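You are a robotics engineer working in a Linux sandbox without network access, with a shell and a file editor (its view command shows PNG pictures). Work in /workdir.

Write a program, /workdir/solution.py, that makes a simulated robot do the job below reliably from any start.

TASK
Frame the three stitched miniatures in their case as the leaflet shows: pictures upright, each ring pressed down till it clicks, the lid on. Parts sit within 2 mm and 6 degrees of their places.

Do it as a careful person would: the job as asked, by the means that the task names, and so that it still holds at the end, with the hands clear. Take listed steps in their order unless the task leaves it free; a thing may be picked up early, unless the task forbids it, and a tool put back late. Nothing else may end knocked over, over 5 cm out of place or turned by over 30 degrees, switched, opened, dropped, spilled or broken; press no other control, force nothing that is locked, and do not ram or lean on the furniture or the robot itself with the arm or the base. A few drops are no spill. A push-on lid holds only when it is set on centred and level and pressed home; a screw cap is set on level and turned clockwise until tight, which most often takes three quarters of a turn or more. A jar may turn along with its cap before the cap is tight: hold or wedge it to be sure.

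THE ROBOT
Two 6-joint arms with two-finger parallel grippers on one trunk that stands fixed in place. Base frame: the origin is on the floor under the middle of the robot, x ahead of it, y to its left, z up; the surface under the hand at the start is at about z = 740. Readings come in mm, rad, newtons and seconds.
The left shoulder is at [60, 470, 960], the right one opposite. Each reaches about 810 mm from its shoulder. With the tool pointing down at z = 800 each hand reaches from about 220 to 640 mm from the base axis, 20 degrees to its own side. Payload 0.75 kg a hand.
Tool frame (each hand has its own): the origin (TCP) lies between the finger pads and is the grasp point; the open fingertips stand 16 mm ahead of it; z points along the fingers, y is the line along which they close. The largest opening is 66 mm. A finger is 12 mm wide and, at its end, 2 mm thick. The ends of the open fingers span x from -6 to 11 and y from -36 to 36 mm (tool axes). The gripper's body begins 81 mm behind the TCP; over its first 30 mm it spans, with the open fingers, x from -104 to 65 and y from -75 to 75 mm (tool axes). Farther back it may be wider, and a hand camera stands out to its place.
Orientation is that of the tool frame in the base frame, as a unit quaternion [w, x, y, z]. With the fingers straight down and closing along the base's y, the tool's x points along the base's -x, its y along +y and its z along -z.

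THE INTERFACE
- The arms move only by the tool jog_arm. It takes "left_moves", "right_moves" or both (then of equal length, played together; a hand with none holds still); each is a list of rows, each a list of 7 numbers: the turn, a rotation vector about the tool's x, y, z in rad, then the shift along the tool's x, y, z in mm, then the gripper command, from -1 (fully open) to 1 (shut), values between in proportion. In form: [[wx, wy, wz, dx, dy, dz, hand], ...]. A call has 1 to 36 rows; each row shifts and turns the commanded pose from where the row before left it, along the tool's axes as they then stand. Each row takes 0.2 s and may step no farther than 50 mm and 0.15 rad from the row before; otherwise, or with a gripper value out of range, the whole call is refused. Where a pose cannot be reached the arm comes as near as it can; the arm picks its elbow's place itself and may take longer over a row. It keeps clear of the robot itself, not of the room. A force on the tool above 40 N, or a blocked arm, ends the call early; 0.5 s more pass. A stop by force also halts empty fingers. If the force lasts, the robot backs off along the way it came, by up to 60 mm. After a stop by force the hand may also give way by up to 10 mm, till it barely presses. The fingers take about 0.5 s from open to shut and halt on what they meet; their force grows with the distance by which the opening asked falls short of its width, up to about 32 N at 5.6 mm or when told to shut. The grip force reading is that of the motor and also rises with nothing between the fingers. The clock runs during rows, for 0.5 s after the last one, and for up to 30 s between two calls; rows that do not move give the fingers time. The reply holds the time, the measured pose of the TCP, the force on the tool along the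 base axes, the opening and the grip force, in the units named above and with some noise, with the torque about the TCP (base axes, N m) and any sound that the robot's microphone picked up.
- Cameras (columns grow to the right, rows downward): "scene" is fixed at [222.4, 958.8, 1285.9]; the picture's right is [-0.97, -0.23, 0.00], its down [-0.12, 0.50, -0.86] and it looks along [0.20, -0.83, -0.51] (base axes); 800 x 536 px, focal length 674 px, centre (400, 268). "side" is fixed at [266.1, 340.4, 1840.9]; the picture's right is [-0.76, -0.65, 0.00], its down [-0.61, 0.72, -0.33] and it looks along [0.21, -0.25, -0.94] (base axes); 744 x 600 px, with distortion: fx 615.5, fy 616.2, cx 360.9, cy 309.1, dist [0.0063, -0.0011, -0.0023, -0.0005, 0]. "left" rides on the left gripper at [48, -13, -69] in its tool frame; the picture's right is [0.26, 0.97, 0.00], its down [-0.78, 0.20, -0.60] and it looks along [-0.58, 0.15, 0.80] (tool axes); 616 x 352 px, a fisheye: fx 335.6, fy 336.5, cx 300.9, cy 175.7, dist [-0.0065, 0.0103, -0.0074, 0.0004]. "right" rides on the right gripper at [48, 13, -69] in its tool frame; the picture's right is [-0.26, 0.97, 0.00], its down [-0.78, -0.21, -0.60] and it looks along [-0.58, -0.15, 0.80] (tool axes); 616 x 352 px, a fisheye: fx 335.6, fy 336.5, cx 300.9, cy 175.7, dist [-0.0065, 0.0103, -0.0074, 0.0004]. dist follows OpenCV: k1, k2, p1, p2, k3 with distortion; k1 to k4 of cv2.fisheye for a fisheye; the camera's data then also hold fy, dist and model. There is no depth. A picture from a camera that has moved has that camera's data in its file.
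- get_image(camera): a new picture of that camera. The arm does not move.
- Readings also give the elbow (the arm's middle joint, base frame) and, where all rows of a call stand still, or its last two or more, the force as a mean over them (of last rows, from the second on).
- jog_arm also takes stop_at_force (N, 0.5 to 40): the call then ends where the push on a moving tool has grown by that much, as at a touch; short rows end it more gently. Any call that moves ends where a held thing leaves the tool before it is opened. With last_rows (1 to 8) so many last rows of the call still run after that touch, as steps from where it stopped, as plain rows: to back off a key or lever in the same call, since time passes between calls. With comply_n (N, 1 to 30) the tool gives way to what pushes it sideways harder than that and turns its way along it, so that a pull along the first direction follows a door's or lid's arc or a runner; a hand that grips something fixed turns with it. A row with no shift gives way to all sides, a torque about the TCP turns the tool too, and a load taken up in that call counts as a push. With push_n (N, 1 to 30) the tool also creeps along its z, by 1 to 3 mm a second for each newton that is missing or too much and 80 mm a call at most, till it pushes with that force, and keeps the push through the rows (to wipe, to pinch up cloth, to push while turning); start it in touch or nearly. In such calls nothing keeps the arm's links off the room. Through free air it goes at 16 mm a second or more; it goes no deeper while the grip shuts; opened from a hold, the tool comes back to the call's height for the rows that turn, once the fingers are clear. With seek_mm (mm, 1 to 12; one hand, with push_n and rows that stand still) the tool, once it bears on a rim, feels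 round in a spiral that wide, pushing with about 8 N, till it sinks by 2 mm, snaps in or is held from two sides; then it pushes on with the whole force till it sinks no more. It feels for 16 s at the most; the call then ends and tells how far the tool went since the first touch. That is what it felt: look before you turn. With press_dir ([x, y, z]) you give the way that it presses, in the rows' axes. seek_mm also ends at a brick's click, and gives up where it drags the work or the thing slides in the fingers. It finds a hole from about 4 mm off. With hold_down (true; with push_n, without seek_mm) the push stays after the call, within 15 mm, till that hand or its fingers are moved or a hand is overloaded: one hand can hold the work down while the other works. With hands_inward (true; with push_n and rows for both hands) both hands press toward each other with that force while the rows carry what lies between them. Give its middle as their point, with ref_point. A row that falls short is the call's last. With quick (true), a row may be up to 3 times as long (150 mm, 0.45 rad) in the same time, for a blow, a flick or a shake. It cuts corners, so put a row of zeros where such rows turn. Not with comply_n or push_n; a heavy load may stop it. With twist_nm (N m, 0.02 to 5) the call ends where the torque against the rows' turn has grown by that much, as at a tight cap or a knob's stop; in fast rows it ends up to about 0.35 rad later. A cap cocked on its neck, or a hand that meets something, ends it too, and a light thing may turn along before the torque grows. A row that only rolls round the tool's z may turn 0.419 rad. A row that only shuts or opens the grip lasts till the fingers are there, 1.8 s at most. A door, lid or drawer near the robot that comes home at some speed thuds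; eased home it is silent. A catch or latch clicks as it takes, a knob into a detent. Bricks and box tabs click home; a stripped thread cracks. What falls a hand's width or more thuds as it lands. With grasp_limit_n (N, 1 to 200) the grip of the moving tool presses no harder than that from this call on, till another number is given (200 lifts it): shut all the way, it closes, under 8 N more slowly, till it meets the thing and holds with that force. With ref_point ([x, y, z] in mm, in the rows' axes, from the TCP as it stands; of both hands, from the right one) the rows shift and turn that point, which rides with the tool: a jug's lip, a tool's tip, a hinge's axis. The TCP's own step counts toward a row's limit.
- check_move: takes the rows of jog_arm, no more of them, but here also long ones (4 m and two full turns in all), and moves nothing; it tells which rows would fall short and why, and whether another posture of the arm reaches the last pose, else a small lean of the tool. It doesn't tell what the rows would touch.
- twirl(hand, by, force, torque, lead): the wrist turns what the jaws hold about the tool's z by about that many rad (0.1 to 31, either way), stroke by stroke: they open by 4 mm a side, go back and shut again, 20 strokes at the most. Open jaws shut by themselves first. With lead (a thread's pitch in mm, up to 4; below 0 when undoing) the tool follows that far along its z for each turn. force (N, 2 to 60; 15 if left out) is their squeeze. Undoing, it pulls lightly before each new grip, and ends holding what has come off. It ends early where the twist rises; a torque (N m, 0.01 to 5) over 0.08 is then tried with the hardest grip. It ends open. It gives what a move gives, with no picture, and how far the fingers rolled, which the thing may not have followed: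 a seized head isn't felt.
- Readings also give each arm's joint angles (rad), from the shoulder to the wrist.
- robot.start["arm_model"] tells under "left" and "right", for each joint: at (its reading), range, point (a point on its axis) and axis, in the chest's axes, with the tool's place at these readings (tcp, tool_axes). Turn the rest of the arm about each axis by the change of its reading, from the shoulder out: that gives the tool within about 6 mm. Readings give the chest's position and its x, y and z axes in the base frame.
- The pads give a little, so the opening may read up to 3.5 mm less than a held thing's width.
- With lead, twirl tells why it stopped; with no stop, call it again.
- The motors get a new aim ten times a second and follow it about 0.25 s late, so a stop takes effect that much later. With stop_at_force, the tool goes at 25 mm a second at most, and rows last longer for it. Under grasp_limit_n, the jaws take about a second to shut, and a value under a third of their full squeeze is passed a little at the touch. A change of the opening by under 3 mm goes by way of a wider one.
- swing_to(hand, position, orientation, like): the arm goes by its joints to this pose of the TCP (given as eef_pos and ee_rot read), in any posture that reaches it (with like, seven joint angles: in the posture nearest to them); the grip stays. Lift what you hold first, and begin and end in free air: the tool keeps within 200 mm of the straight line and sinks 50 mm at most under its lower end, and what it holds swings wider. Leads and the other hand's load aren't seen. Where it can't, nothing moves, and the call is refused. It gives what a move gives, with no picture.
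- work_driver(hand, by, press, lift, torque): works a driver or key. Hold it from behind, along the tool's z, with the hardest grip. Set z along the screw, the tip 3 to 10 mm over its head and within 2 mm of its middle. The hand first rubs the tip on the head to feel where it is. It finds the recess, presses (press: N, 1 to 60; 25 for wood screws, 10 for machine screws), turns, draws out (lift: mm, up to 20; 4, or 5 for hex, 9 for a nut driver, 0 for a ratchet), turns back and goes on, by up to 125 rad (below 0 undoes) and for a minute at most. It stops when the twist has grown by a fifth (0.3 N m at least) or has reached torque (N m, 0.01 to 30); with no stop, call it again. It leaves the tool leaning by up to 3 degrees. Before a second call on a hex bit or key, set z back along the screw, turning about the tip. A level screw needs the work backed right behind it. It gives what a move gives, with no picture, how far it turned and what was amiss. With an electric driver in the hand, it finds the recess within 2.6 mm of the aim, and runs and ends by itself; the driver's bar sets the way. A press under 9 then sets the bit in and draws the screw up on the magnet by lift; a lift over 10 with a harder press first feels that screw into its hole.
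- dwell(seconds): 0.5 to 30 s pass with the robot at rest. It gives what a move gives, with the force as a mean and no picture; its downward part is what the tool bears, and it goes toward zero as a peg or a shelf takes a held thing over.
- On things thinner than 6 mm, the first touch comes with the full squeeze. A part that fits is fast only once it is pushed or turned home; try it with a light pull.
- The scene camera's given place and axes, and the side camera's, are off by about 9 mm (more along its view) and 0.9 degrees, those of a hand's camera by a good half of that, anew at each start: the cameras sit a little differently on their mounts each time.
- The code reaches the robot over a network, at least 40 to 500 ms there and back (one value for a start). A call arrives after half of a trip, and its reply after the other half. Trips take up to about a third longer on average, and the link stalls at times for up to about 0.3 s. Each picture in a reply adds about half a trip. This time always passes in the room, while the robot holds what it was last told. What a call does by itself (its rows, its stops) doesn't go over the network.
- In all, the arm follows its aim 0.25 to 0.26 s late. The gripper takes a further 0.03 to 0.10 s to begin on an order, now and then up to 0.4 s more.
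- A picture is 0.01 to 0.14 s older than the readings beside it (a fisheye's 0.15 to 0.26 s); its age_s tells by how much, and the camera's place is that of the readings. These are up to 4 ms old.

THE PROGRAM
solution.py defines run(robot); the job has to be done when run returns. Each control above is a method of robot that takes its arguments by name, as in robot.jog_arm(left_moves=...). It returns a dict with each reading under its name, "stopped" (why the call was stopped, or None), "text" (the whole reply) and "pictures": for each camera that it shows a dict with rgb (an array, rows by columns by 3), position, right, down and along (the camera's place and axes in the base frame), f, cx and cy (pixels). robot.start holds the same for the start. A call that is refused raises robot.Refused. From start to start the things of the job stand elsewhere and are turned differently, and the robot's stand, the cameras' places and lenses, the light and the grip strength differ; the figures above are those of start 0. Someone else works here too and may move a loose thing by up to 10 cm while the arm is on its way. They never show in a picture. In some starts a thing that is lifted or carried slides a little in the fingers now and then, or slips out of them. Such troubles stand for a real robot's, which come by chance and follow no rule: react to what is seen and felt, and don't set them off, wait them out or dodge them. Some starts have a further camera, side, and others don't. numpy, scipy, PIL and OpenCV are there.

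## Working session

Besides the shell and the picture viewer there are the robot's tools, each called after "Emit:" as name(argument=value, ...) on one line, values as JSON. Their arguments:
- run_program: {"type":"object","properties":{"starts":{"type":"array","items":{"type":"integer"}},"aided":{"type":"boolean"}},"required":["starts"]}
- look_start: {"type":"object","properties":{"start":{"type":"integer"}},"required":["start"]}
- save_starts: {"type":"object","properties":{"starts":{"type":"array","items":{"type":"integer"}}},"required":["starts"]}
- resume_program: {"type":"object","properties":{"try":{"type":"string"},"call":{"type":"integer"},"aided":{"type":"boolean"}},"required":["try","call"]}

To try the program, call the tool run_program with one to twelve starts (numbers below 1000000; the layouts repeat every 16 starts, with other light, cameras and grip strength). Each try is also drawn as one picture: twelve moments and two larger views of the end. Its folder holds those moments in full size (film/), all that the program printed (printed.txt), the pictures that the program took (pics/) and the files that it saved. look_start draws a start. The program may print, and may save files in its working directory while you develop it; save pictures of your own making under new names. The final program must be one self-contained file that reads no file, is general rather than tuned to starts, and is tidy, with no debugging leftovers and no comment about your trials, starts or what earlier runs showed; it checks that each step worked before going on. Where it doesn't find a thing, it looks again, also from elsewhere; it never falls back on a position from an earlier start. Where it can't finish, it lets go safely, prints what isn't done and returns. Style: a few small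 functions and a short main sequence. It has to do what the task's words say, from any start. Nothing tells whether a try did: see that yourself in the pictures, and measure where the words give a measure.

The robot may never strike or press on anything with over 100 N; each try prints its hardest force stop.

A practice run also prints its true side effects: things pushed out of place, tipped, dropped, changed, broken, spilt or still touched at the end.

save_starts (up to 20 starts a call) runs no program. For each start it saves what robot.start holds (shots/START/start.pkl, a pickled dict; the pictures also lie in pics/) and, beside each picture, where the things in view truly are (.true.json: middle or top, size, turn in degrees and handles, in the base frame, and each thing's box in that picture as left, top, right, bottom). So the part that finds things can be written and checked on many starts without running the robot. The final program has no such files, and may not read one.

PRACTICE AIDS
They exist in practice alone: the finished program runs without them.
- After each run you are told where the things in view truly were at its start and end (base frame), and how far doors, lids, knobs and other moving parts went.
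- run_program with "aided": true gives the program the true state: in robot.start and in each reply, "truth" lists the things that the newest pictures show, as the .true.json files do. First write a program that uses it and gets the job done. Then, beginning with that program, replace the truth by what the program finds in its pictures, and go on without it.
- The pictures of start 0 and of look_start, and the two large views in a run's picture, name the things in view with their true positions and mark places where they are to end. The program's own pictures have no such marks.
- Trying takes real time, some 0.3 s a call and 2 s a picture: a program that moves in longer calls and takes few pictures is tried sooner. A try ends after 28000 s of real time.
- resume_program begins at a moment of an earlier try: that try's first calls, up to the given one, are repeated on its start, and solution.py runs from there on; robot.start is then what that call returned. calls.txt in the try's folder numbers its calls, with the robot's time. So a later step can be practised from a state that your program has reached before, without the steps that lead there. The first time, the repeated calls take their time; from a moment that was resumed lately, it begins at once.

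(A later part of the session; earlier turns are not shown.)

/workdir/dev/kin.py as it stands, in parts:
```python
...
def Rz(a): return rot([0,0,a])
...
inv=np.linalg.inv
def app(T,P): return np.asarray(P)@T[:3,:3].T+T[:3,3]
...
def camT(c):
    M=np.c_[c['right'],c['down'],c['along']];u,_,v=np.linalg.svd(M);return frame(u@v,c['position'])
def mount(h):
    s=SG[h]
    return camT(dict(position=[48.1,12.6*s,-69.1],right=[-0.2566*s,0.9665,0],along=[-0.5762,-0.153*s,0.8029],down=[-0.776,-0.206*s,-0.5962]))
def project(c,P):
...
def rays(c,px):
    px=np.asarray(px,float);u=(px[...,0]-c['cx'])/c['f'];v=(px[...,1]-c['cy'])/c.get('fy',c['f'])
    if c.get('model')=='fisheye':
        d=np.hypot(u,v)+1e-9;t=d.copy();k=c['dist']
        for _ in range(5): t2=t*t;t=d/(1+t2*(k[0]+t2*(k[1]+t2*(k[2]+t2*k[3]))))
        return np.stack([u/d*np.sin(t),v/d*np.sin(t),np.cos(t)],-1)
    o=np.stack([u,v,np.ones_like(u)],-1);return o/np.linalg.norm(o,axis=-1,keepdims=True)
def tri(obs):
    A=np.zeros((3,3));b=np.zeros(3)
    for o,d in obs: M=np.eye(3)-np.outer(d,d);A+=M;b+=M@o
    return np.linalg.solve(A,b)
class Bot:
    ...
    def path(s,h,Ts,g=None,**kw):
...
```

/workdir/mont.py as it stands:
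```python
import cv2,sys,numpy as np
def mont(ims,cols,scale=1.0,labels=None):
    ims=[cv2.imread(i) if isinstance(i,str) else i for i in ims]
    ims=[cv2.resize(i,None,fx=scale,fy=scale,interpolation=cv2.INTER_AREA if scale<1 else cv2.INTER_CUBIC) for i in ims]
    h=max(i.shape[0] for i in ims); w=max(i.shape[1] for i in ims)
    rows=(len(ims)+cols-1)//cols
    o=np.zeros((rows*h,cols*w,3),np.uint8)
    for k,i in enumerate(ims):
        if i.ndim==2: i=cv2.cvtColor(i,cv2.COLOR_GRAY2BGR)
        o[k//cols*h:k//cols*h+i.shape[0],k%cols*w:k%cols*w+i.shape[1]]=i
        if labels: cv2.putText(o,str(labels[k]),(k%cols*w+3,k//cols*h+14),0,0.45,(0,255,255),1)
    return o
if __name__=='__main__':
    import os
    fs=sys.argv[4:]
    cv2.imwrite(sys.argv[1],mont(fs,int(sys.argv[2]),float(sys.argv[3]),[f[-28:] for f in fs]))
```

Emit:
run_program(starts=[0,4,9,13], aided=true)

```text
start 0: the program ran to its end; ended at 217 s after 150 calls; force stops 0; side effects: none; picture: runs/004_start0/film.png
truly, at the start (base frame, mm): oval frame back middle [384.0, 430.0, 753.0], turned -49.0 degrees; posy miniature middle [518.0, 520.0, 746.0], turned -6.0 degrees; square frame back middle [586.0, 344.0, 753.0], turned 0.0 degrees; sampler miniature middle [465.0, 406.0, 755.0], turned 14.0 degrees; round frame back middle [640.0, 207.0, 753.0], turned 107.0 degrees; moon miniature middle [665.0, 320.0, 755.0], turned -108.0 degrees; case lid middle [574.0, -290.0, 773.0], turned -174.0 degrees; oval frame ring middle [391.0, -325.0, 750.0], turned 30.0 degrees; square frame ring middle [392.0, 59.0, 753.0], turned 15.0 degrees; round frame ring middle [666.0, -182.0, 753.0], turned -4.0 degrees; miniature case middle [500.0, 80.0, 758.0], turned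 -90.0 degrees; teal project board middle [540.0, 80.0, 747.0], turned -90.0 degrees
truly, at the end (base frame, mm): oval frame back middle [384.0, 430.0, 753.0], turned -49.0 degrees; posy miniature middle [518.0, 520.0, 746.0], turned -6.0 degrees; square frame back middle [586.0, 344.0, 753.0], turned 0.0 degrees; sampler miniature middle [465.0, 406.0, 755.0], turned 14.0 degrees; round frame back middle [640.0, 207.0, 753.0], turned 107.0 degrees; moon miniature middle [665.0, 320.0, 755.0], turned -108.0 degrees; case lid middle [574.0, -290.0, 773.0], turned -174.0 degrees; oval frame ring middle [391.0, -325.0, 750.0], turned 30.0 degrees; square frame ring middle [392.0, 59.0, 753.0], turned 15.0 degrees; round frame ring middle [666.0, -182.0, 753.0], turned -4.0 degrees; miniature case middle [500.0, 80.0, 758.0], turned -90.0 degrees; teal project board middle [540.0, 80.0, 747.0], turned -90.0 degrees
81  24.75] [ 30.29  23.46 -23.46  21.59 -19.82  25.3 ] [ 0.44  0.33  2.22  0.01  1.61 -0.06]
0 [-2.25 24.05 -8.82 -1.49 -1.81  5.75] [-0.59 24.43 -7.7  -3.96 -2.44  8.84] [-0.19  0.37 -2.26  0.03 -1.86  0.04]
-4 [-2.25 24.05 -6.82 -8.49  9.19  0.75] [-1.14 25.38 -9.18 -9.47 10.95  2.95] [-0.39  0.2  -2.47 -0.06 -1.91  0.03]
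-8 [ -5.25  17.05   0.18 -11.49  10.19  -3.25] [ -5.2   17.07   0.28 -12.31  11.27  -1.45] [-0.21  0.44 -2.18  0.04 -1.83  0.08]
-12 [ -9.25  12.05   9.18 -15.49  10.19  -4.25] [ -9.42  12.2    7.6  -14.58  12.    -4.4 ] [-0.    0.12 -2.85  0.06 -2.14  0.05]
-16 [-14.25  10.05  11.18 -16.49  14.19 -18.25] [-15.08   9.87   9.73 -17.92  14.23 -16.56] [-0.19  0.18 -2.51 -0.03 -1.99  0.02]
-20 [-18.25   3.05  18.18 -20.49  16.19 -20.25] [-17.48   5.26  14.74 -20.98  17.   -17.3 ] [ 0.33 -0.09 -2.86  0.14 -2.13  0.04]
-24 [-21.25   3.05  18.18 -23.49  22.19 -22.25] [-22.47   1.94  19.77 -25.11  19.15 -21.93] [ 0.06  0.57 -2.34  0.02 -1.99  0.  ]
-20 [-21.25   1.05  18.18 -25.49  26.19 -22.25] [-22.62   1.99  17.97 -25.26  25.37 -24.01] [-0.57  1.93  0.76 -0.05 -0.15  0.06]
-16 [-18.25   1.05  18.18 -23.49  17.19 -20.25] [-18.79   1.08  18.44 -23.44  16.37 -19.15] [-0.08  0.33 -1.28 -0.09 -0.95 -0.03]
-12 [-14.25   1.05  14.18 -20.49  21.19 -18.25] [-14.46  -0.69  16.63 -20.58  16.62 -19.04] [-0.03  1.2   1.4  -0.09  0.52 -0.04]
-8 [ -9.25   1.05   9.18 -16.49  21.19  -4.25] [ -9.36   0.49   9.2  -16.31  18.42  -3.55] [-0.19  1.12  1.5  -0.09  0.8  -0.03]
-4 [ -7.25   0.05   5.18 -13.49  19.19  -4.25] [ -6.19   1.16   4.31 -13.58  19.45  -1.91] [ 0.38  0.64  2.01  0.05  1.34 -0.05]
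0 [-0.25  0.05  4.18 -9.49 12.19  0.75] [-1.11  1.23  2.51 -8.62 12.57 -0.19] [-0.    0.53  2.05 -0.06  1.42 -0.04]
4 [ 2.75  1.05  2.18 -6.49  2.19  0.75] [ 1.93  0.49  2.11 -4.73  1.38  0.1 ] [ 0.27  0.06  1.56  0.03  1.24 -0.01]
8 [ 6.75  5.05 -6.82 -2.49  2.19 10.75] [ 7.07  4.14 -5.09 -2.95  0.78 14.48] [ 0.13  0.56  2.15 -0.02  1.45 -0.03]
12 [  9.75  10.05 -15.82   5.51   2.19  12.75] [  9.98  10.26 -14.33   5.67   0.99  12.66] [ 0.08  0.23  1.7  -0.02  1.28 -0.03]
12 [  9.75  10.05 -15.82   9.51   0.19  10.75] [ 10.1   10.51 -13.68  10.16  -1.48  12.22] [-0.21  0.07  1.32 -0.09  1.03 -0.03]
12 [  9.75  12.05 -15.82   9.51   0.19  10.75] [ 10.24  10.73 -14.11  10.09  -1.29  12.4 ] [-0.29  0.35  1.67 -0.12  1.21 -0.02]
12 [  9.75  12.05 -15.82   9.51   0.19  10.75] [ 10.26  11.22 -15.01  10.08  -0.87  12.42] [-0.47 -0.5   0.51 -0.18  0.62 -0.03]
end 02:05:36

start 4: the program ran to its end; ended at 195 s after 150 calls; force stops 0; side effects: none; picture: runs/004_start4/film.png
truly, at the start (base frame, mm): oval frame back middle [381.0, 276.0, 753.0], turned 123.0 degrees; posy miniature middle [617.0, 325.0, 755.0], turned 88.0 degrees; square frame back middle [408.0, 107.0, 753.0], turned 26.0 degrees; sampler miniature middle [613.0, 222.0, 755.0], turned 27.0 degrees; round frame back middle [594.0, 139.0, 753.0], turned 29.0 degrees; moon miniature middle [526.0, 333.0, 755.0], turned -110.0 degrees; case lid middle [597.0, -199.0, 773.0], turned 151.0 degrees; oval frame ring middle [397.0, -235.0, 753.0], turned -109.0 degrees; square frame ring middle [373.0, -112.0, 753.0], turned -153.0 degrees; round frame ring middle [384.0, -315.0, 753.0], turned 2.0 degrees; miniature case middle [500.0, 30.0, 758.0], turned -90.0 degrees; teal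 project board middle [540.0, 30.0, 747.0], turned -90.0 degrees
truly, at the end (base frame, mm): oval frame back middle [381.0, 276.0, 753.0], turned 123.0 degrees; posy miniature middle [617.0, 325.0, 755.0], turned 88.0 degrees; square frame back middle [408.0, 107.0, 753.0], turned 26.0 degrees; sampler miniature middle [613.0, 222.0, 755.0], turned 27.0 degrees; round frame back middle [594.0, 139.0, 753.0], turned 29.0 degrees; moon miniature middle [526.0, 333.0, 755.0], turned -110.0 degrees; case lid middle [597.0, -199.0, 773.0], turned 151.0 degrees; oval frame ring middle [397.0, -235.0, 753.0], turned -109.0 degrees; square frame ring middle [373.0, -112.0, 753.0], turned -153.0 degrees; round frame ring middle [384.0, -315.0, 753.0], turned 2.0 degrees; miniature case middle [500.0, 30.0, 758.0], turned -90.0 degrees; teal project board middle [540.0, 30.0, 747.0], turned -90.0 degrees
-20.82  30.51 -18.81  16.75] [ 28.17  23.82 -18.58  30.89 -21.05  17.92] [ 1.01  0.33  2.59  0.16  1.91 -0.01]
0 [  1.75  26.05 -13.82  -2.49   7.19   7.75] [  0.81  25.32 -14.27  -2.14   7.03   7.27] [ 0.55 -0.05 -2.44  0.17 -1.86  0.01]
-4 [ 1.75 22.05 -2.82 -4.49  7.19 -1.25] [ 0.27 22.33 -3.94 -4.3   7.54 -2.27] [-0.18  0.66 -2.51  0.04 -2.19  0.08]
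-8 [-4.25 21.05 -1.82 -8.49 16.19 -6.25] [-4.47 20.11  1.29 -9.4  12.85 -4.22] [ 0.28  0.22 -2.45  0.14 -1.97  0.06]
-12 [ -9.25  17.05   4.18  -8.49  16.19 -13.25] [ -9.71  16.24   5.4   -8.36  15.16 -11.94] [ 0.11  0.12 -2.66  0.03 -1.99  0.03]
-16 [-12.25  17.05   4.18 -13.49  29.19 -18.25] [-13.28  16.22   5.   -11.4   27.75 -17.75] [-0.21  0.44 -1.34  0.01 -1.22  0.03]
-20 [-16.25  14.05   4.18 -16.49  31.19 -20.25] [-17.64  13.9    5.11 -15.1   29.49 -22.03] [ 0.33  0.78 -1.62  0.14 -1.5   0.05]
-24 [-21.25  10.05   7.18 -20.49  40.19 -25.25] [-22.34  10.15   7.14 -19.99  39.47 -26.12] [ 0.23  0.61 -1.44  0.13 -1.38  0.07]
-20 [-21.25   8.05   9.18 -22.49  35.19 -23.25] [-22.45   9.25   7.22 -19.64  35.82 -24.48] [ 0.09  0.46 -2.1   0.03 -1.59  0.01]
-16 [-19.25   8.05   9.18 -18.49  35.19 -22.25] [-20.01   7.94   9.82 -19.07  32.05 -22.28] [-0.27  2.07  1.01 -0.13  0.02 -0.07]
-12 [-16.25   8.05   9.18  -8.49  29.19 -20.25] [-16.61   7.36  10.1  -10.27  27.17 -17.23] [-0.12  1.31  0.45 -0.06 -0.03 -0.01]
-8 [-11.25   8.05   5.18  -6.49  26.19 -17.25] [-10.89   7.9    4.15  -6.04  26.78 -18.32] [-0.54  1.24  1.34 -0.19  0.68 -0.03]
-4 [ -7.25   8.05   4.18  -2.49  17.19 -15.25] [ -6.66   6.97   5.62  -5.7   14.47 -11.11] [ 0.2   0.89  1.49 -0.04  0.86 -0.07]
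0 [-0.25  8.05  4.18 -2.49 10.19 -8.25] [-0.47  7.76  2.93 -2.78 10.65 -6.5 ] [-0.19  0.68  0.89 -0.13  0.51 -0.06]
4 [1.75 8.05 2.18 4.51 7.19 0.75] [0.44 7.03 3.96 3.57 5.45 1.15] [-0.15  1.22  2.77 -0.11  1.73 -0.05]
8 [ 8.75  8.05 -8.82  4.51  7.19  7.75] [ 8.25  6.97 -6.59  2.26  4.65 11.58] [0.04 0.77 2.9  0.05 1.82 0.01]
12 [  9.75  10.05 -11.82   4.51   0.19  10.75] [ 10.64  10.44 -11.27   3.31  -1.41  12.71] [ 0.05  0.46  1.85 -0.07  1.31 -0.05]
12 [ 11.75  10.05 -11.82   4.51   0.19  10.75] [ 11.48  10.84 -12.01   2.92  -1.06  13.76] [-0.22 -0.15  1.21 -0.15  1.02 -0.07]
12 [ 11.75  10.05 -11.82   5.51   0.19  10.75] [ 11.63  11.07 -12.43   2.85  -0.86  13.95] [ 0.3  -0.05  1.23  0.01  1.   -0.04]
12 [ 11.75  10.05 -11.82   5.51   0.19  10.75] [ 11.36  10.39 -10.53   4.47  -4.65  12.8 ] [ 0.63  0.11  1.55  0.06  1.23 -0.07]
end 02:05:18

start 9: the program ran to its end; ended at 223 s after 150 calls; force stops 0; side effects: none; picture: runs/004_start9/film.png
truly, at the start (base frame, mm): oval frame back middle [590.0, 342.0, 753.0], turned 101.0 degrees; posy miniature middle [398.0, 197.0, 755.0], turned -116.0 degrees; square frame back middle [361.0, 366.0, 750.0], turned 170.0 degrees; sampler miniature middle [586.0, -32.0, 755.0], turned 142.0 degrees; round frame back middle [400.0, 22.0, 753.0], turned -102.0 degrees; moon miniature middle [568.0, 474.0, 746.0], turned 126.0 degrees; case lid middle [596.0, -308.0, 773.0], turned 89.0 degrees; oval frame ring middle [389.0, -56.0, 753.0], turned 7.0 degrees; square frame ring middle [597.0, 78.0, 753.0], turned 173.0 degrees; round frame ring middle [465.0, -325.0, 753.0], turned 117.0 degrees; miniature case middle [500.0, 30.0, 758.0], turned -90.0 degrees; teal project board middle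 [540.0, 30.0, 747.0], turned -90.0 degrees
truly, at the end (base frame, mm): oval frame back middle [590.0, 342.0, 753.0], turned 101.0 degrees; posy miniature middle [398.0, 197.0, 755.0], turned -116.0 degrees; square frame back middle [361.0, 366.0, 750.0], turned 170.0 degrees; sampler miniature middle [586.0, -32.0, 755.0], turned 142.0 degrees; round frame back middle [400.0, 22.0, 753.0], turned -102.0 degrees; moon miniature middle [568.0, 474.0, 746.0], turned 126.0 degrees; case lid middle [596.0, -308.0, 773.0], turned 89.0 degrees; oval frame ring middle [389.0, -56.0, 753.0], turned 7.0 degrees; square frame ring middle [597.0, 78.0, 753.0], turned 173.0 degrees; round frame ring middle [465.0, -325.0, 753.0], turned 117.0 degrees; miniature case middle [500.0, 30.0, 758.0], turned -90.0 degrees; teal project board middle [540.0, 30.0, 747.0], turned -90.0 degrees
24.57] [ 0.24  0.22  2.13 -0.05  1.63 -0.07]
0 [ -4.25  33.05 -20.82   5.51  16.19  -3.25] [ -3.15  32.93 -21.94   3.44  14.43   0.22] [ 0.14  0.48 -2.14  0.17 -1.84  0.08]
-4 [ -4.25  28.05 -13.82   2.51  16.19 -11.25] [ -4.71  28.06 -12.49   2.24  13.31 -10.89] [ 0.06  0.4  -2.05  0.09 -1.77  0.04]
-8 [ -7.25  26.05  -9.82  -6.49  17.19 -10.25] [-7.51 24.95 -8.68 -6.52 15.39 -8.89] [ 0.12  0.37 -2.4   0.13 -1.95  0.08]
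-12 [ -9.25  24.05  -8.82 -16.49  28.19 -11.25] [ -8.4   23.92  -8.58 -16.    28.17 -10.42] [-0.65  1.14 -1.27 -0.05 -1.44  0.05]
-16 [-12.25  19.05  -2.82 -16.49  28.19 -11.25] [-13.5   17.57  -3.18 -15.76  27.29 -11.16] [-0.02  0.2  -2.22  0.06 -1.75  0.08]
-20 [-18.25  15.05  -1.82 -16.49  29.19 -23.25] [-17.33  14.71   1.17 -16.48  28.7  -23.59] [-0.03  0.13 -2.67  0.03 -2.1   0.02]
-24 [-23.25  10.05   5.18 -18.49  31.19 -27.25] [-22.49   8.47   8.66 -20.29  26.84 -26.64] [ 0.06  0.85 -1.96  0.07 -1.85  0.04]
-20 [-23.25   8.05   7.18 -20.49  31.19 -27.25] [-22.76   8.65   7.43 -21.72  30.42 -26.2 ] [ 0.02  1.38  0.37  0.07 -0.32  0.01]
-16 [-19.25   8.05   4.18 -18.49  33.19 -27.25] [-19.24   8.52   4.23 -17.73  32.55 -26.79] [ 0.12  1.46  1.55 -0.11  0.56 -0.12]
-12 [-14.25   8.05   0.18 -15.49  31.19 -17.25] [-15.13   9.09  -1.29 -12.94  31.09 -17.01] [ 0.56  0.36 -0.19 -0.01 -0.15 -0.12]
-8 [ -9.25   8.05  -1.82 -13.49  29.19 -11.25] [ -9.52   7.82   1.29 -14.11  27.26  -8.82] [ 0.    0.64  1.5  -0.09  0.97 -0.05]
-4 [ -7.25   8.05  -6.82  -6.49  21.19 -11.25] [ -8.02   7.66  -4.71  -5.75  17.76 -10.61] [ 0.49  0.61  0.46  0.04  0.25 -0.06]
0 [ -4.25   8.05 -11.82  -4.49  19.19  -8.25] [-3.6   6.64 -9.09 -4.93 16.07 -9.24] [-0.15  0.5   2.18 -0.07  1.47 -0.01]
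4 [ -0.25  12.05 -13.82  -1.49  17.19  -3.25] [ -0.65  10.33 -12.87  -1.33  16.72  -3.75] [-0.01  0.36  2.29 -0.04  1.71 -0.03]
8 [  2.75  17.05 -22.82   0.51  17.19   0.75] [  3.97  17.23 -23.1   -0.23  16.61   4.09] [ 0.37  0.86  2.67  0.04  1.79 -0.04]
12 [  4.75  17.05 -23.82  10.51   7.19   2.75] [  5.56  17.46 -23.46  12.63   5.99   2.53] [-0.43 -0.39  1.07 -0.17  1.03 -0.04]
12 [  6.75  17.05 -23.82  10.51   5.19   2.75] [  7.11  17.39 -23.23  10.94   3.99   4.99] [-0.67 -0.35  0.68 -0.21  0.73 -0.02]
12 [  6.75  17.05 -23.82  10.51   5.19   2.75] [  7.11  17.53 -23.14  10.94   3.75   4.99] [-0.55 -0.29  0.71 -0.2   0.74 -0.04]
12 [  6.75  19.05 -23.82  10.51   5.19   2.75] [  7.25  17.9  -23.47  10.87   3.71   5.17] [-0.13 -0.52  0.64 -0.13  0.74 -0.07]
end 02:05:45

start 13: the program ran to its end; ended at 244 s after 150 calls; force stops 0; side effects: none; picture: runs/004_start13/film.png
truly, at the start (base frame, mm): oval frame back middle [371.0, 263.0, 752.0], turned 99.0 degrees; posy miniature middle [627.0, 50.0, 755.0], turned 6.0 degrees; square frame back middle [563.0, 262.0, 753.0], turned 159.0 degrees; sampler miniature middle [567.0, 341.0, 755.0], turned 133.0 degrees; round frame back middle [642.0, 244.0, 753.0], turned -177.0 degrees; moon miniature middle [384.0, 366.0, 755.0], turned -121.0 degrees; case lid middle [591.0, -320.0, 773.0], turned -96.0 degrees; oval frame ring middle [486.0, -387.0, 753.0], turned 88.0 degrees; square frame ring middle [362.0, -324.0, 750.0], turned -158.0 degrees; round frame ring middle [623.0, -109.0, 753.0], turned -136.0 degrees; miniature case middle [500.0, -20.0, 758.0], turned -90.0 degrees; teal project board middle [540.0, -20.0, 747.0], turned -90.0 degrees
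truly, at the end (base frame, mm): oval frame back middle [371.0, 263.0, 752.0], turned 99.0 degrees; posy miniature middle [627.0, 50.0, 755.0], turned 6.0 degrees; square frame back middle [563.0, 262.0, 753.0], turned 159.0 degrees; sampler miniature middle [567.0, 341.0, 755.0], turned 133.0 degrees; round frame back middle [642.0, 244.0, 753.0], turned -177.0 degrees; moon miniature middle [384.0, 366.0, 755.0], turned -121.0 degrees; case lid middle [591.0, -320.0, 773.0], turned -96.0 degrees; oval frame ring middle [486.0, -387.0, 753.0], turned 88.0 degrees; square frame ring middle [362.0, -324.0, 750.0], turned -158.0 degrees; round frame ring middle [623.0, -109.0, 753.0], turned -136.0 degrees; miniature case middle [500.0, -20.0, 758.0], turned -90.0 degrees; teal project board middle [540.0, -20.0, 747.0], turned -90.0 degrees
0.15 -0.07]
30 [ 29.75  22.05 -16.82  19.51 -24.81  35.75] [ 28.52  22.62 -17.21  19.79 -25.21  35.43] [ 0.32  0.16  2.54 -0.06  1.91 -0.08]
0 [ 1.75 24.05 -4.82  0.51 -6.81  9.75] [ 1.45 23.97 -5.3  -1.3  -7.74 11.34] [-0.52  0.08 -2.67 -0.02 -2.1   0.06]
-4 [-0.25 22.05  0.18 -4.49 -3.81  0.75] [-0.45 20.77  2.12 -2.78 -4.1   0.05] [ 0.35  0.57 -2.22  0.15 -1.91  0.03]
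-8 [ -4.25  17.05   4.18 -11.49   9.19  -1.25] [ -4.    18.44   3.18 -12.9    7.02   0.15] [ 0.08  0.17 -2.38  0.1  -1.9   0.05]
-12 [ -7.25  12.05  11.18 -13.49   9.19  -4.25] [ -7.96  12.84  10.92 -12.78   7.36  -3.86] [ 0.04  0.1  -2.95  0.09 -2.23  0.08]
-16 [-12.25   8.05  16.18 -13.49   9.19 -10.25] [-12.81   7.7   16.96 -15.34   7.86  -9.19] [-0.36  0.25 -2.72 -0.05 -2.14  0.04]
-20 [-14.25   7.05  18.18 -22.49  19.19 -11.25] [-15.15   5.35  19.53 -20.7   16.1  -12.46] [ 0.16  1.04 -1.06  0.1  -1.25  0.05]
-24 [-21.25   3.05  18.18 -22.49  22.19 -18.25] [-21.82   2.93  17.17 -21.92  23.93 -18.62] [ 0.24  0.42 -2.28  0.06 -1.93  0.02]
-20 [-21.25   3.05  18.18 -22.49  26.19 -17.25] [-21.9    1.28  19.86 -22.41  23.12 -15.81] [ 0.09  0.72 -0.75  0.03 -0.76 -0.  ]
-16 [-18.25   1.05  18.18 -22.49  22.19 -11.25] [-17.27   1.5   18.21 -22.58  21.83 -11.78] [-0.44  1.58  1.41 -0.06  0.51  0.01]
-12 [-16.25   1.05  16.18 -20.49  16.19  -8.25] [-15.39   1.45  17.44 -19.52  14.89  -7.69] [-0.06  0.84  0.89 -0.11  0.48 -0.08]
-8 [ -9.25   1.05   9.18 -18.49  16.19  -3.25] [ -9.17   1.42   9.72 -17.37  15.13  -2.74] [-0.3   0.97  1.93 -0.11  1.13 -0.03]
-4 [ -5.25   1.05   9.18 -11.49   9.19  -1.25] [ -5.69   1.59   9.8  -11.71   8.24   1.53] [ 0.3   0.47  0.84  0.    0.57 -0.02]
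0 [-4.25  1.05  7.18 -6.49  7.19  0.75] [-3.    0.38  8.7  -6.76  4.56 -1.11] [-0.08  0.94  2.39 -0.07  1.55 -0.03]
4 [ 1.75  1.05  4.18 -4.49 -1.81  3.75] [ 1.96  2.46  3.14 -5.81 -1.5   5.26] [-0.33  0.92  2.   -0.14  1.3  -0.05]
8 [ 4.75  3.05 -2.82  2.51 -1.81  7.75] [ 4.69  2.26 -1.56  2.61 -4.07  7.15] [-0.39  1.01  2.82 -0.18  1.73 -0.04]
12 [ 8.75  7.05 -4.82  7.51 -3.81  9.75] [ 9.53  8.43 -6.32  6.87 -3.36 11.55] [ 0.03  0.45  2.7  -0.06  1.92 -0.04]
12 [ 9.75  8.05 -4.82  7.51 -3.81  9.75] [ 8.87  9.29 -7.78 10.13 -3.37  7.18] [ 0.32  0.99  3.15 -0.04  2.09 -0.07]
12 [ 9.75  8.05 -6.82  7.51 -4.81  9.75] [ 9.32  8.86 -6.89  8.93 -5.67  8.29] [-0.01  0.43  2.14 -0.02  1.52 -0.02]
12 [ 9.75  8.05 -6.82  7.51 -4.81  9.75] [ 9.17  8.49 -6.56  9.   -5.62  8.1 ] [ 0.26  0.59  2.32 -0.07  1.61 -0.11]
end 02:05:53
```

```bash
cd /workdir; cat > t.py <<'E'
import sys; sys.path.insert(0,'dev')
from kin import *
from mont import *
def ortho(c,T,ctr,z,half,res):
    xs=np.arange(half[0],-half[0],-res);ys=np.arange(half[1],-half[1],-res)
    X,Y=np.meshgrid(xs+ctr[0],ys+ctr[1],indexing='ij')
    px=project(c,app(inv(T),np.stack([X,Y,X*0+z],-1))).astype(np.float32)
    return cv2.remap(c['rgb'],px[...,0],px[...,1],cv2.INTER_CUBIC)[...,::-1].copy()
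ims=[]
for s in(0,4,9,13):
    L=pickle.load(open(f'runs/004_start{s}/log.pkl','rb'))
    tr={t['name']:t for t in L['start']['truth']}
    P=[p for p in L['pics'] if p['tag']=='cal']
    for p in P[1+s%5],P[16+s%3],P[24+s%5]:
        c=p['c'];im=c['rgb'][...,::-1].copy();T=camT(c)
        for t in tr.values():
            a,b=np.array(t['size'][:2])/2;u=np.linspace(-1,1,30);o=np.ones(30)
            Q=np.r_[np.c_[u*a,o*b],np.c_[u*a,-o*b],np.c_[o*a,u*b],np.c_[-o*a,u*b]]
            Q=np.c_[Q,np.zeros(120)]@Rz(np.radians(t['yaw'])).T+t['centre']
            for x in project(c,app(inv(T),Q)): cv2.circle(im,(int(x[0]),int(x[1])),1,(0,255,0),-1)
        ims.append(im)
cv2.imwrite('v/a.jpg',mont(ims,3))
E
python3 t.py
```

```text
(no output)
```

View /workdir/v/a.jpg

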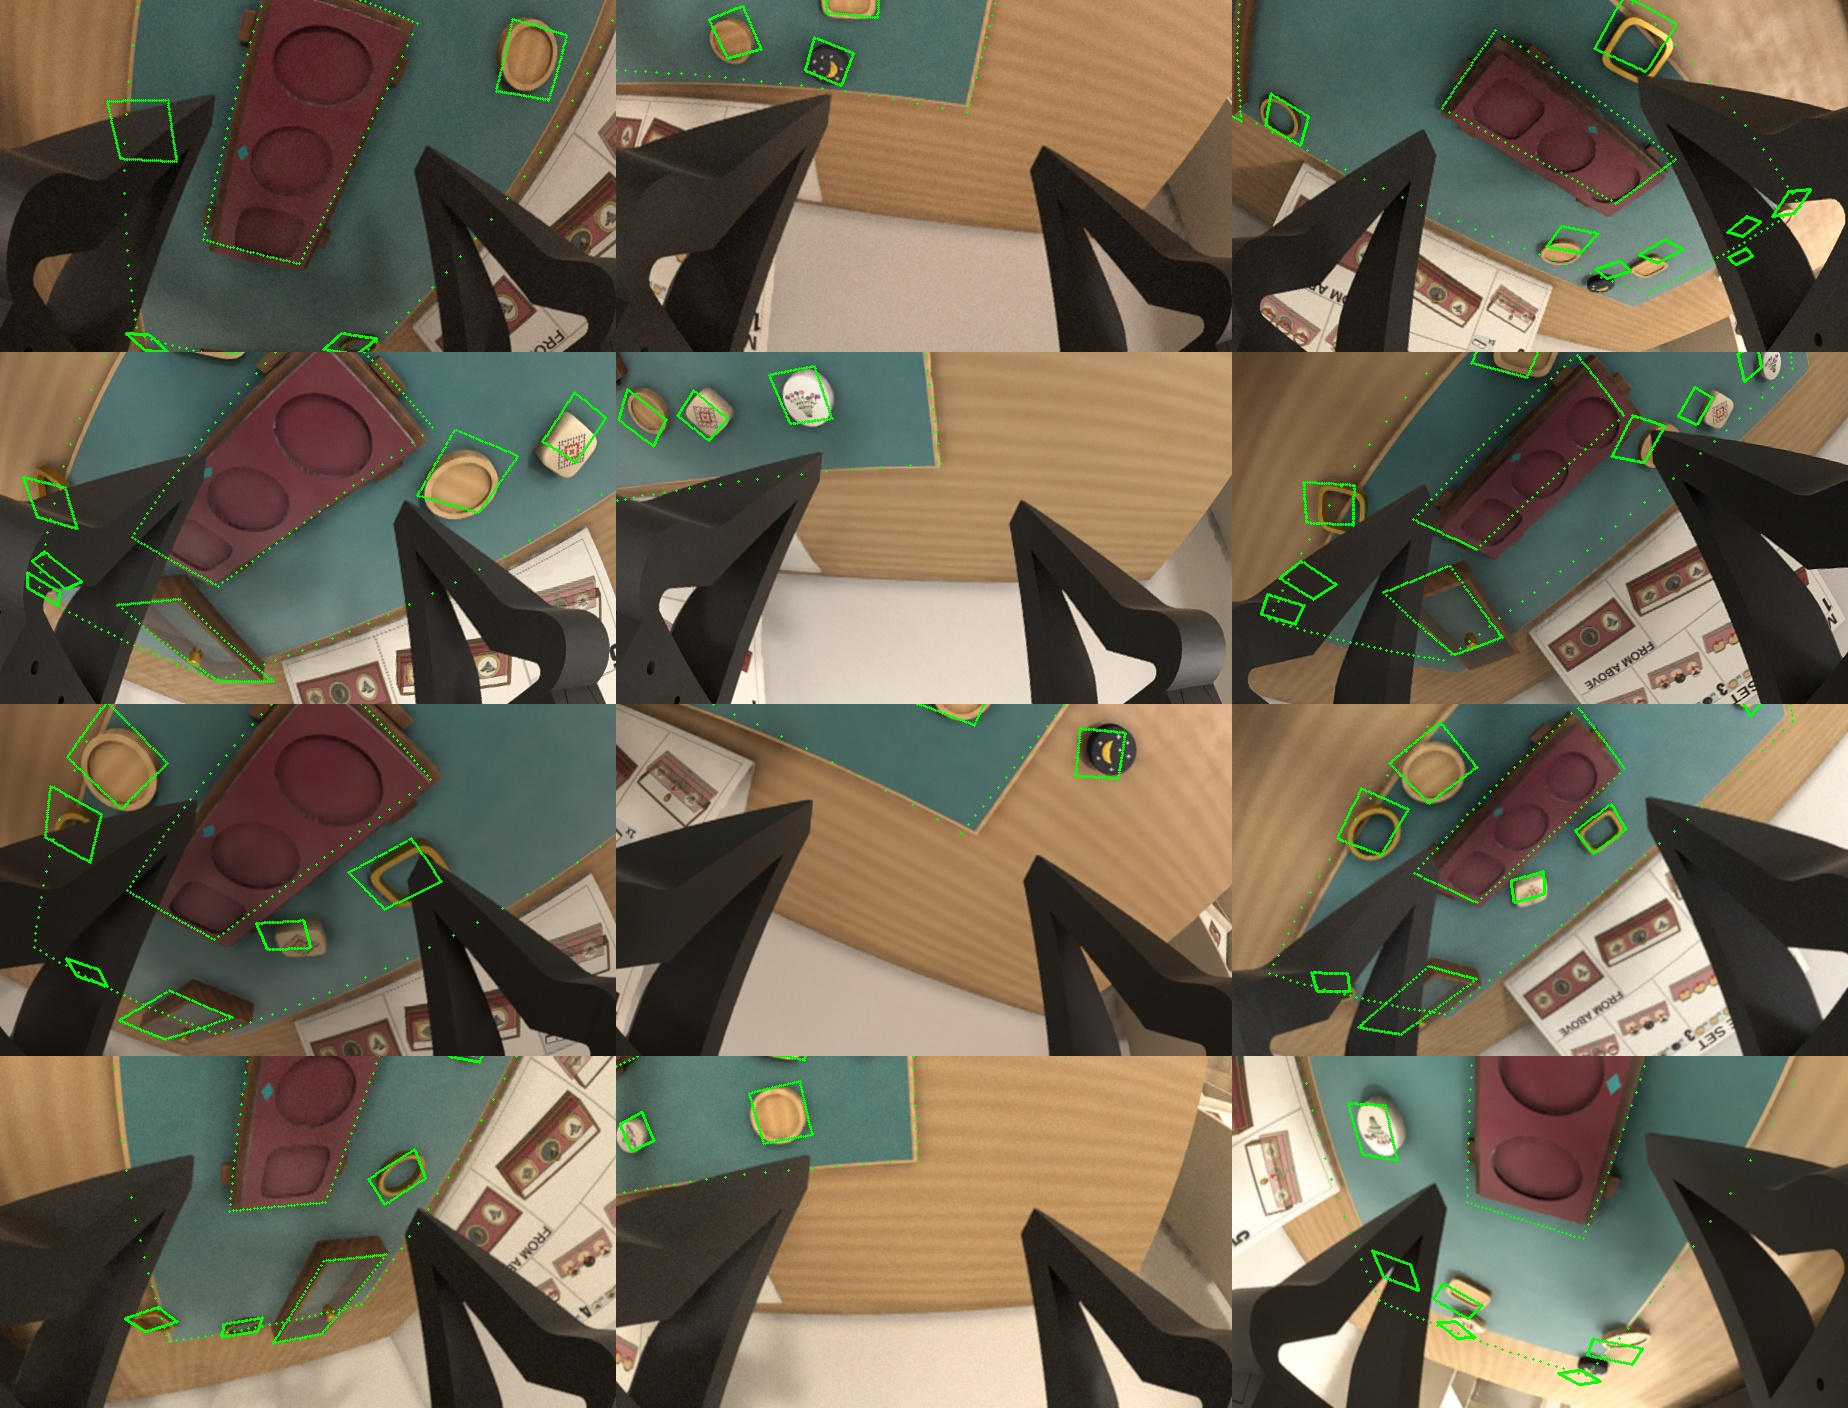

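```bash
cd /workdir; cat >> dev/kin.py <<'E'
import cv2
def ortho(c,T,ctr,z,half,res):
    xs=np.arange(half[0],-half[0],-res);ys=np.arange(half[1],-half[1],-res)
    X,Y=np.meshgrid(xs+ctr[0],ys+ctr[1],indexing='ij')
    px=project(c,app(inv(T),np.stack([X,Y,X*0+z],-1))).astype(np.float32)
    return cv2.remap(c['rgb'],px[...,0],px[...,1],cv2.INTER_CUBIC)[...,::-1].copy()
E
cat > t.py <<'E'
import sys; sys.path.insert(0,'dev')
from kin import *
from mont import *
L=pickle.load(open(f'runs/004_start0/log.pkl','rb'))
P=[p for p in L['pics'] if p['tag']=='cal']
c=P[1]['c'];im=ortho(c,camT(c),(500,80),768,(70,140),0.2); im=np.clip(im*1.8,0,255).astype(np.uint8)
for k in range(0,1400,50): cv2.line(im,(k,0),(k,10),(255,255,255)); cv2.line(im,(0,k),(10,k),(255,255,255))
cv2.imwrite('v/a.jpg',im)
P=[p for p in L['pics'] if p['tag']=='finger']
cv2.imwrite('v/b.jpg',mont([np.clip(255*(p['c']['rgb'][...,::-1]/255)**0.6,0,255).astype(np.uint8) for p in P[:4]],2,1.4,[p['r']['left_width'] for p in P[:4]]))
E
python3 t.py
```

```text
(no output)
```

View /workdir/v/a.jpg

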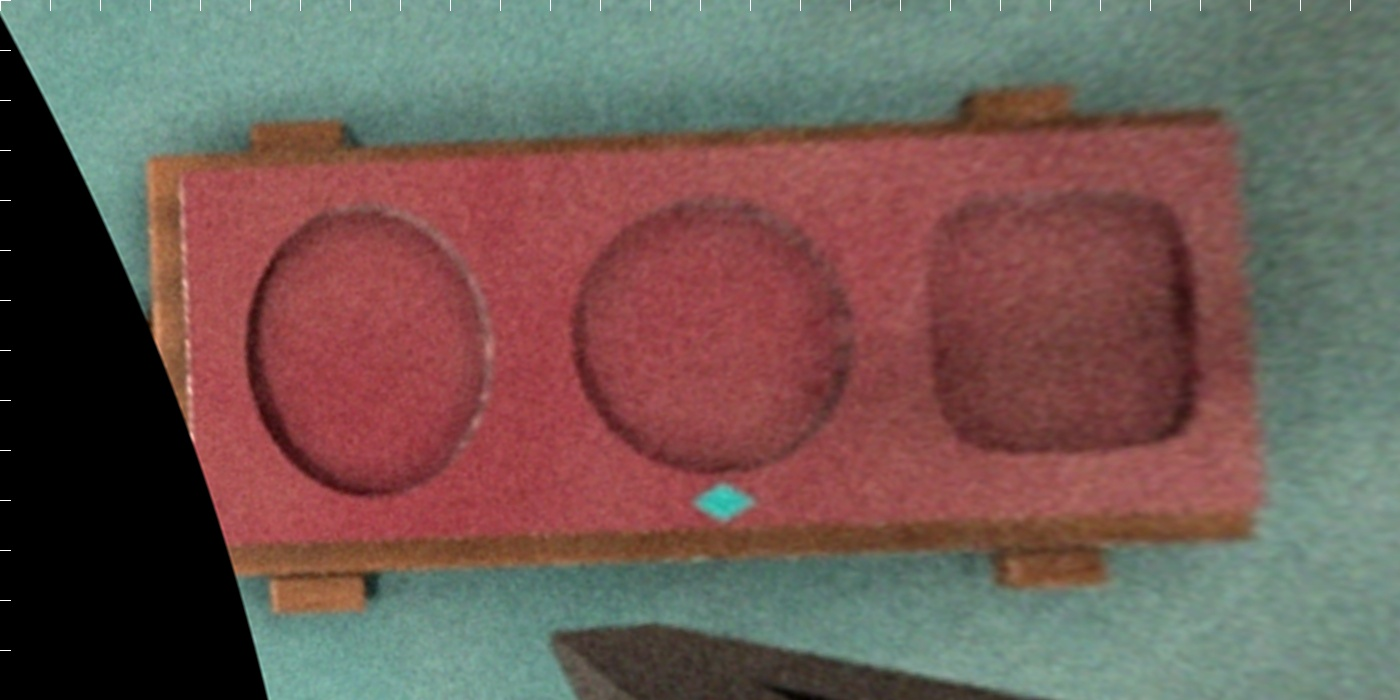

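View /workdir/v/b.jpg

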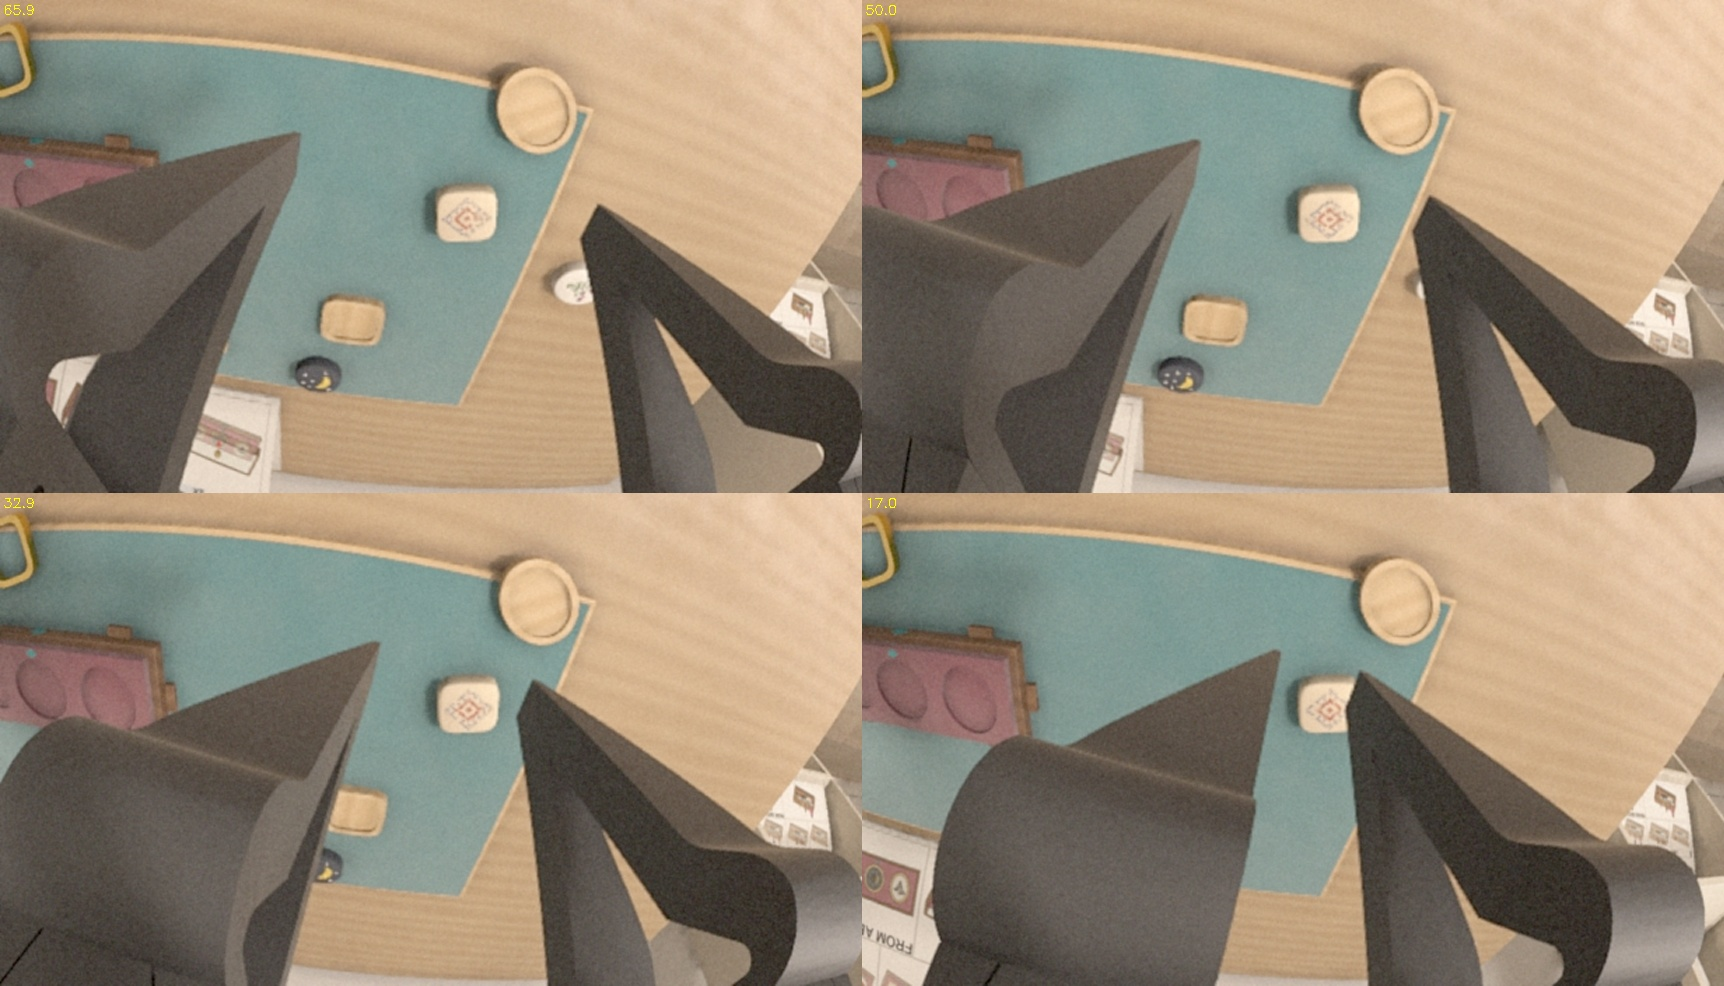

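```bash
cd /workdir; cat > t.py <<'E'
import sys; sys.path.insert(0,'dev')
from kin import *
L=pickle.load(open(f'runs/004_start0/log.pkl','rb'))
c=L['pics'][0]['c'];M=mount('left');W=[65.9,50,32.9,17]
def go(n,s,pts):
    obs=[]
    for k,p in enumerate(pts):
        p=(np.array(p)-[862*(k%2),493*(k//2)])/1.4
        obs.append((M[:3,3]-[0,s*W[k]/2,0],M[:3,:3]@rays(c,p)))
    print(n,tri(obs))
go('A+',-1,[(300,133),(1200,140),(379,642),(1280,651)])
go('A-',-1,[(297,175),(1197,181)])
go('Aknee',-1,[(150,250),(1082,267),(306,780),(1254,799)])
go('Akneeo',-1,[(0,206),(925,218),(105,722),(1030,738)])
go('B+',1,[(597,205),(1428,197),(532,681),(1360,671)])
go('B-',1,[(580,238),(1413,230),(517,717),(1346,708)])
go('Bknee',1,[(775,363),(1625,360),(690,847),(1505,840)])
go('Bkneeo',1,[(820,358),(1680,360),(770,848),(1625,846)])
go('Bhole',1,[(745,424),(1575,424),(667,917),(1478,915)])
go('Bbulge',1,[(862,440),(1697,420),(791,910),(1612,905)])
E
python3 t.py
```

```text
A+ [ 7.47  5.93 17.02]
A- [-0.36  7.1  13.89]
Aknee [ 17.74   0.97 -37.01]
Akneeo [ 15.77 -22.69 -33.51]
B+ [ 7.1   6.5  17.67]
B- [-2.32  6.64 17.59]
Bknee [ 23.28   6.43 -42.73]
Bkneeo [ 16.73  37.26 -33.73]
Bhole [ 10.21  12.39 -42.23]
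Bbulge [ 27.8    8.98 -54.96]
```

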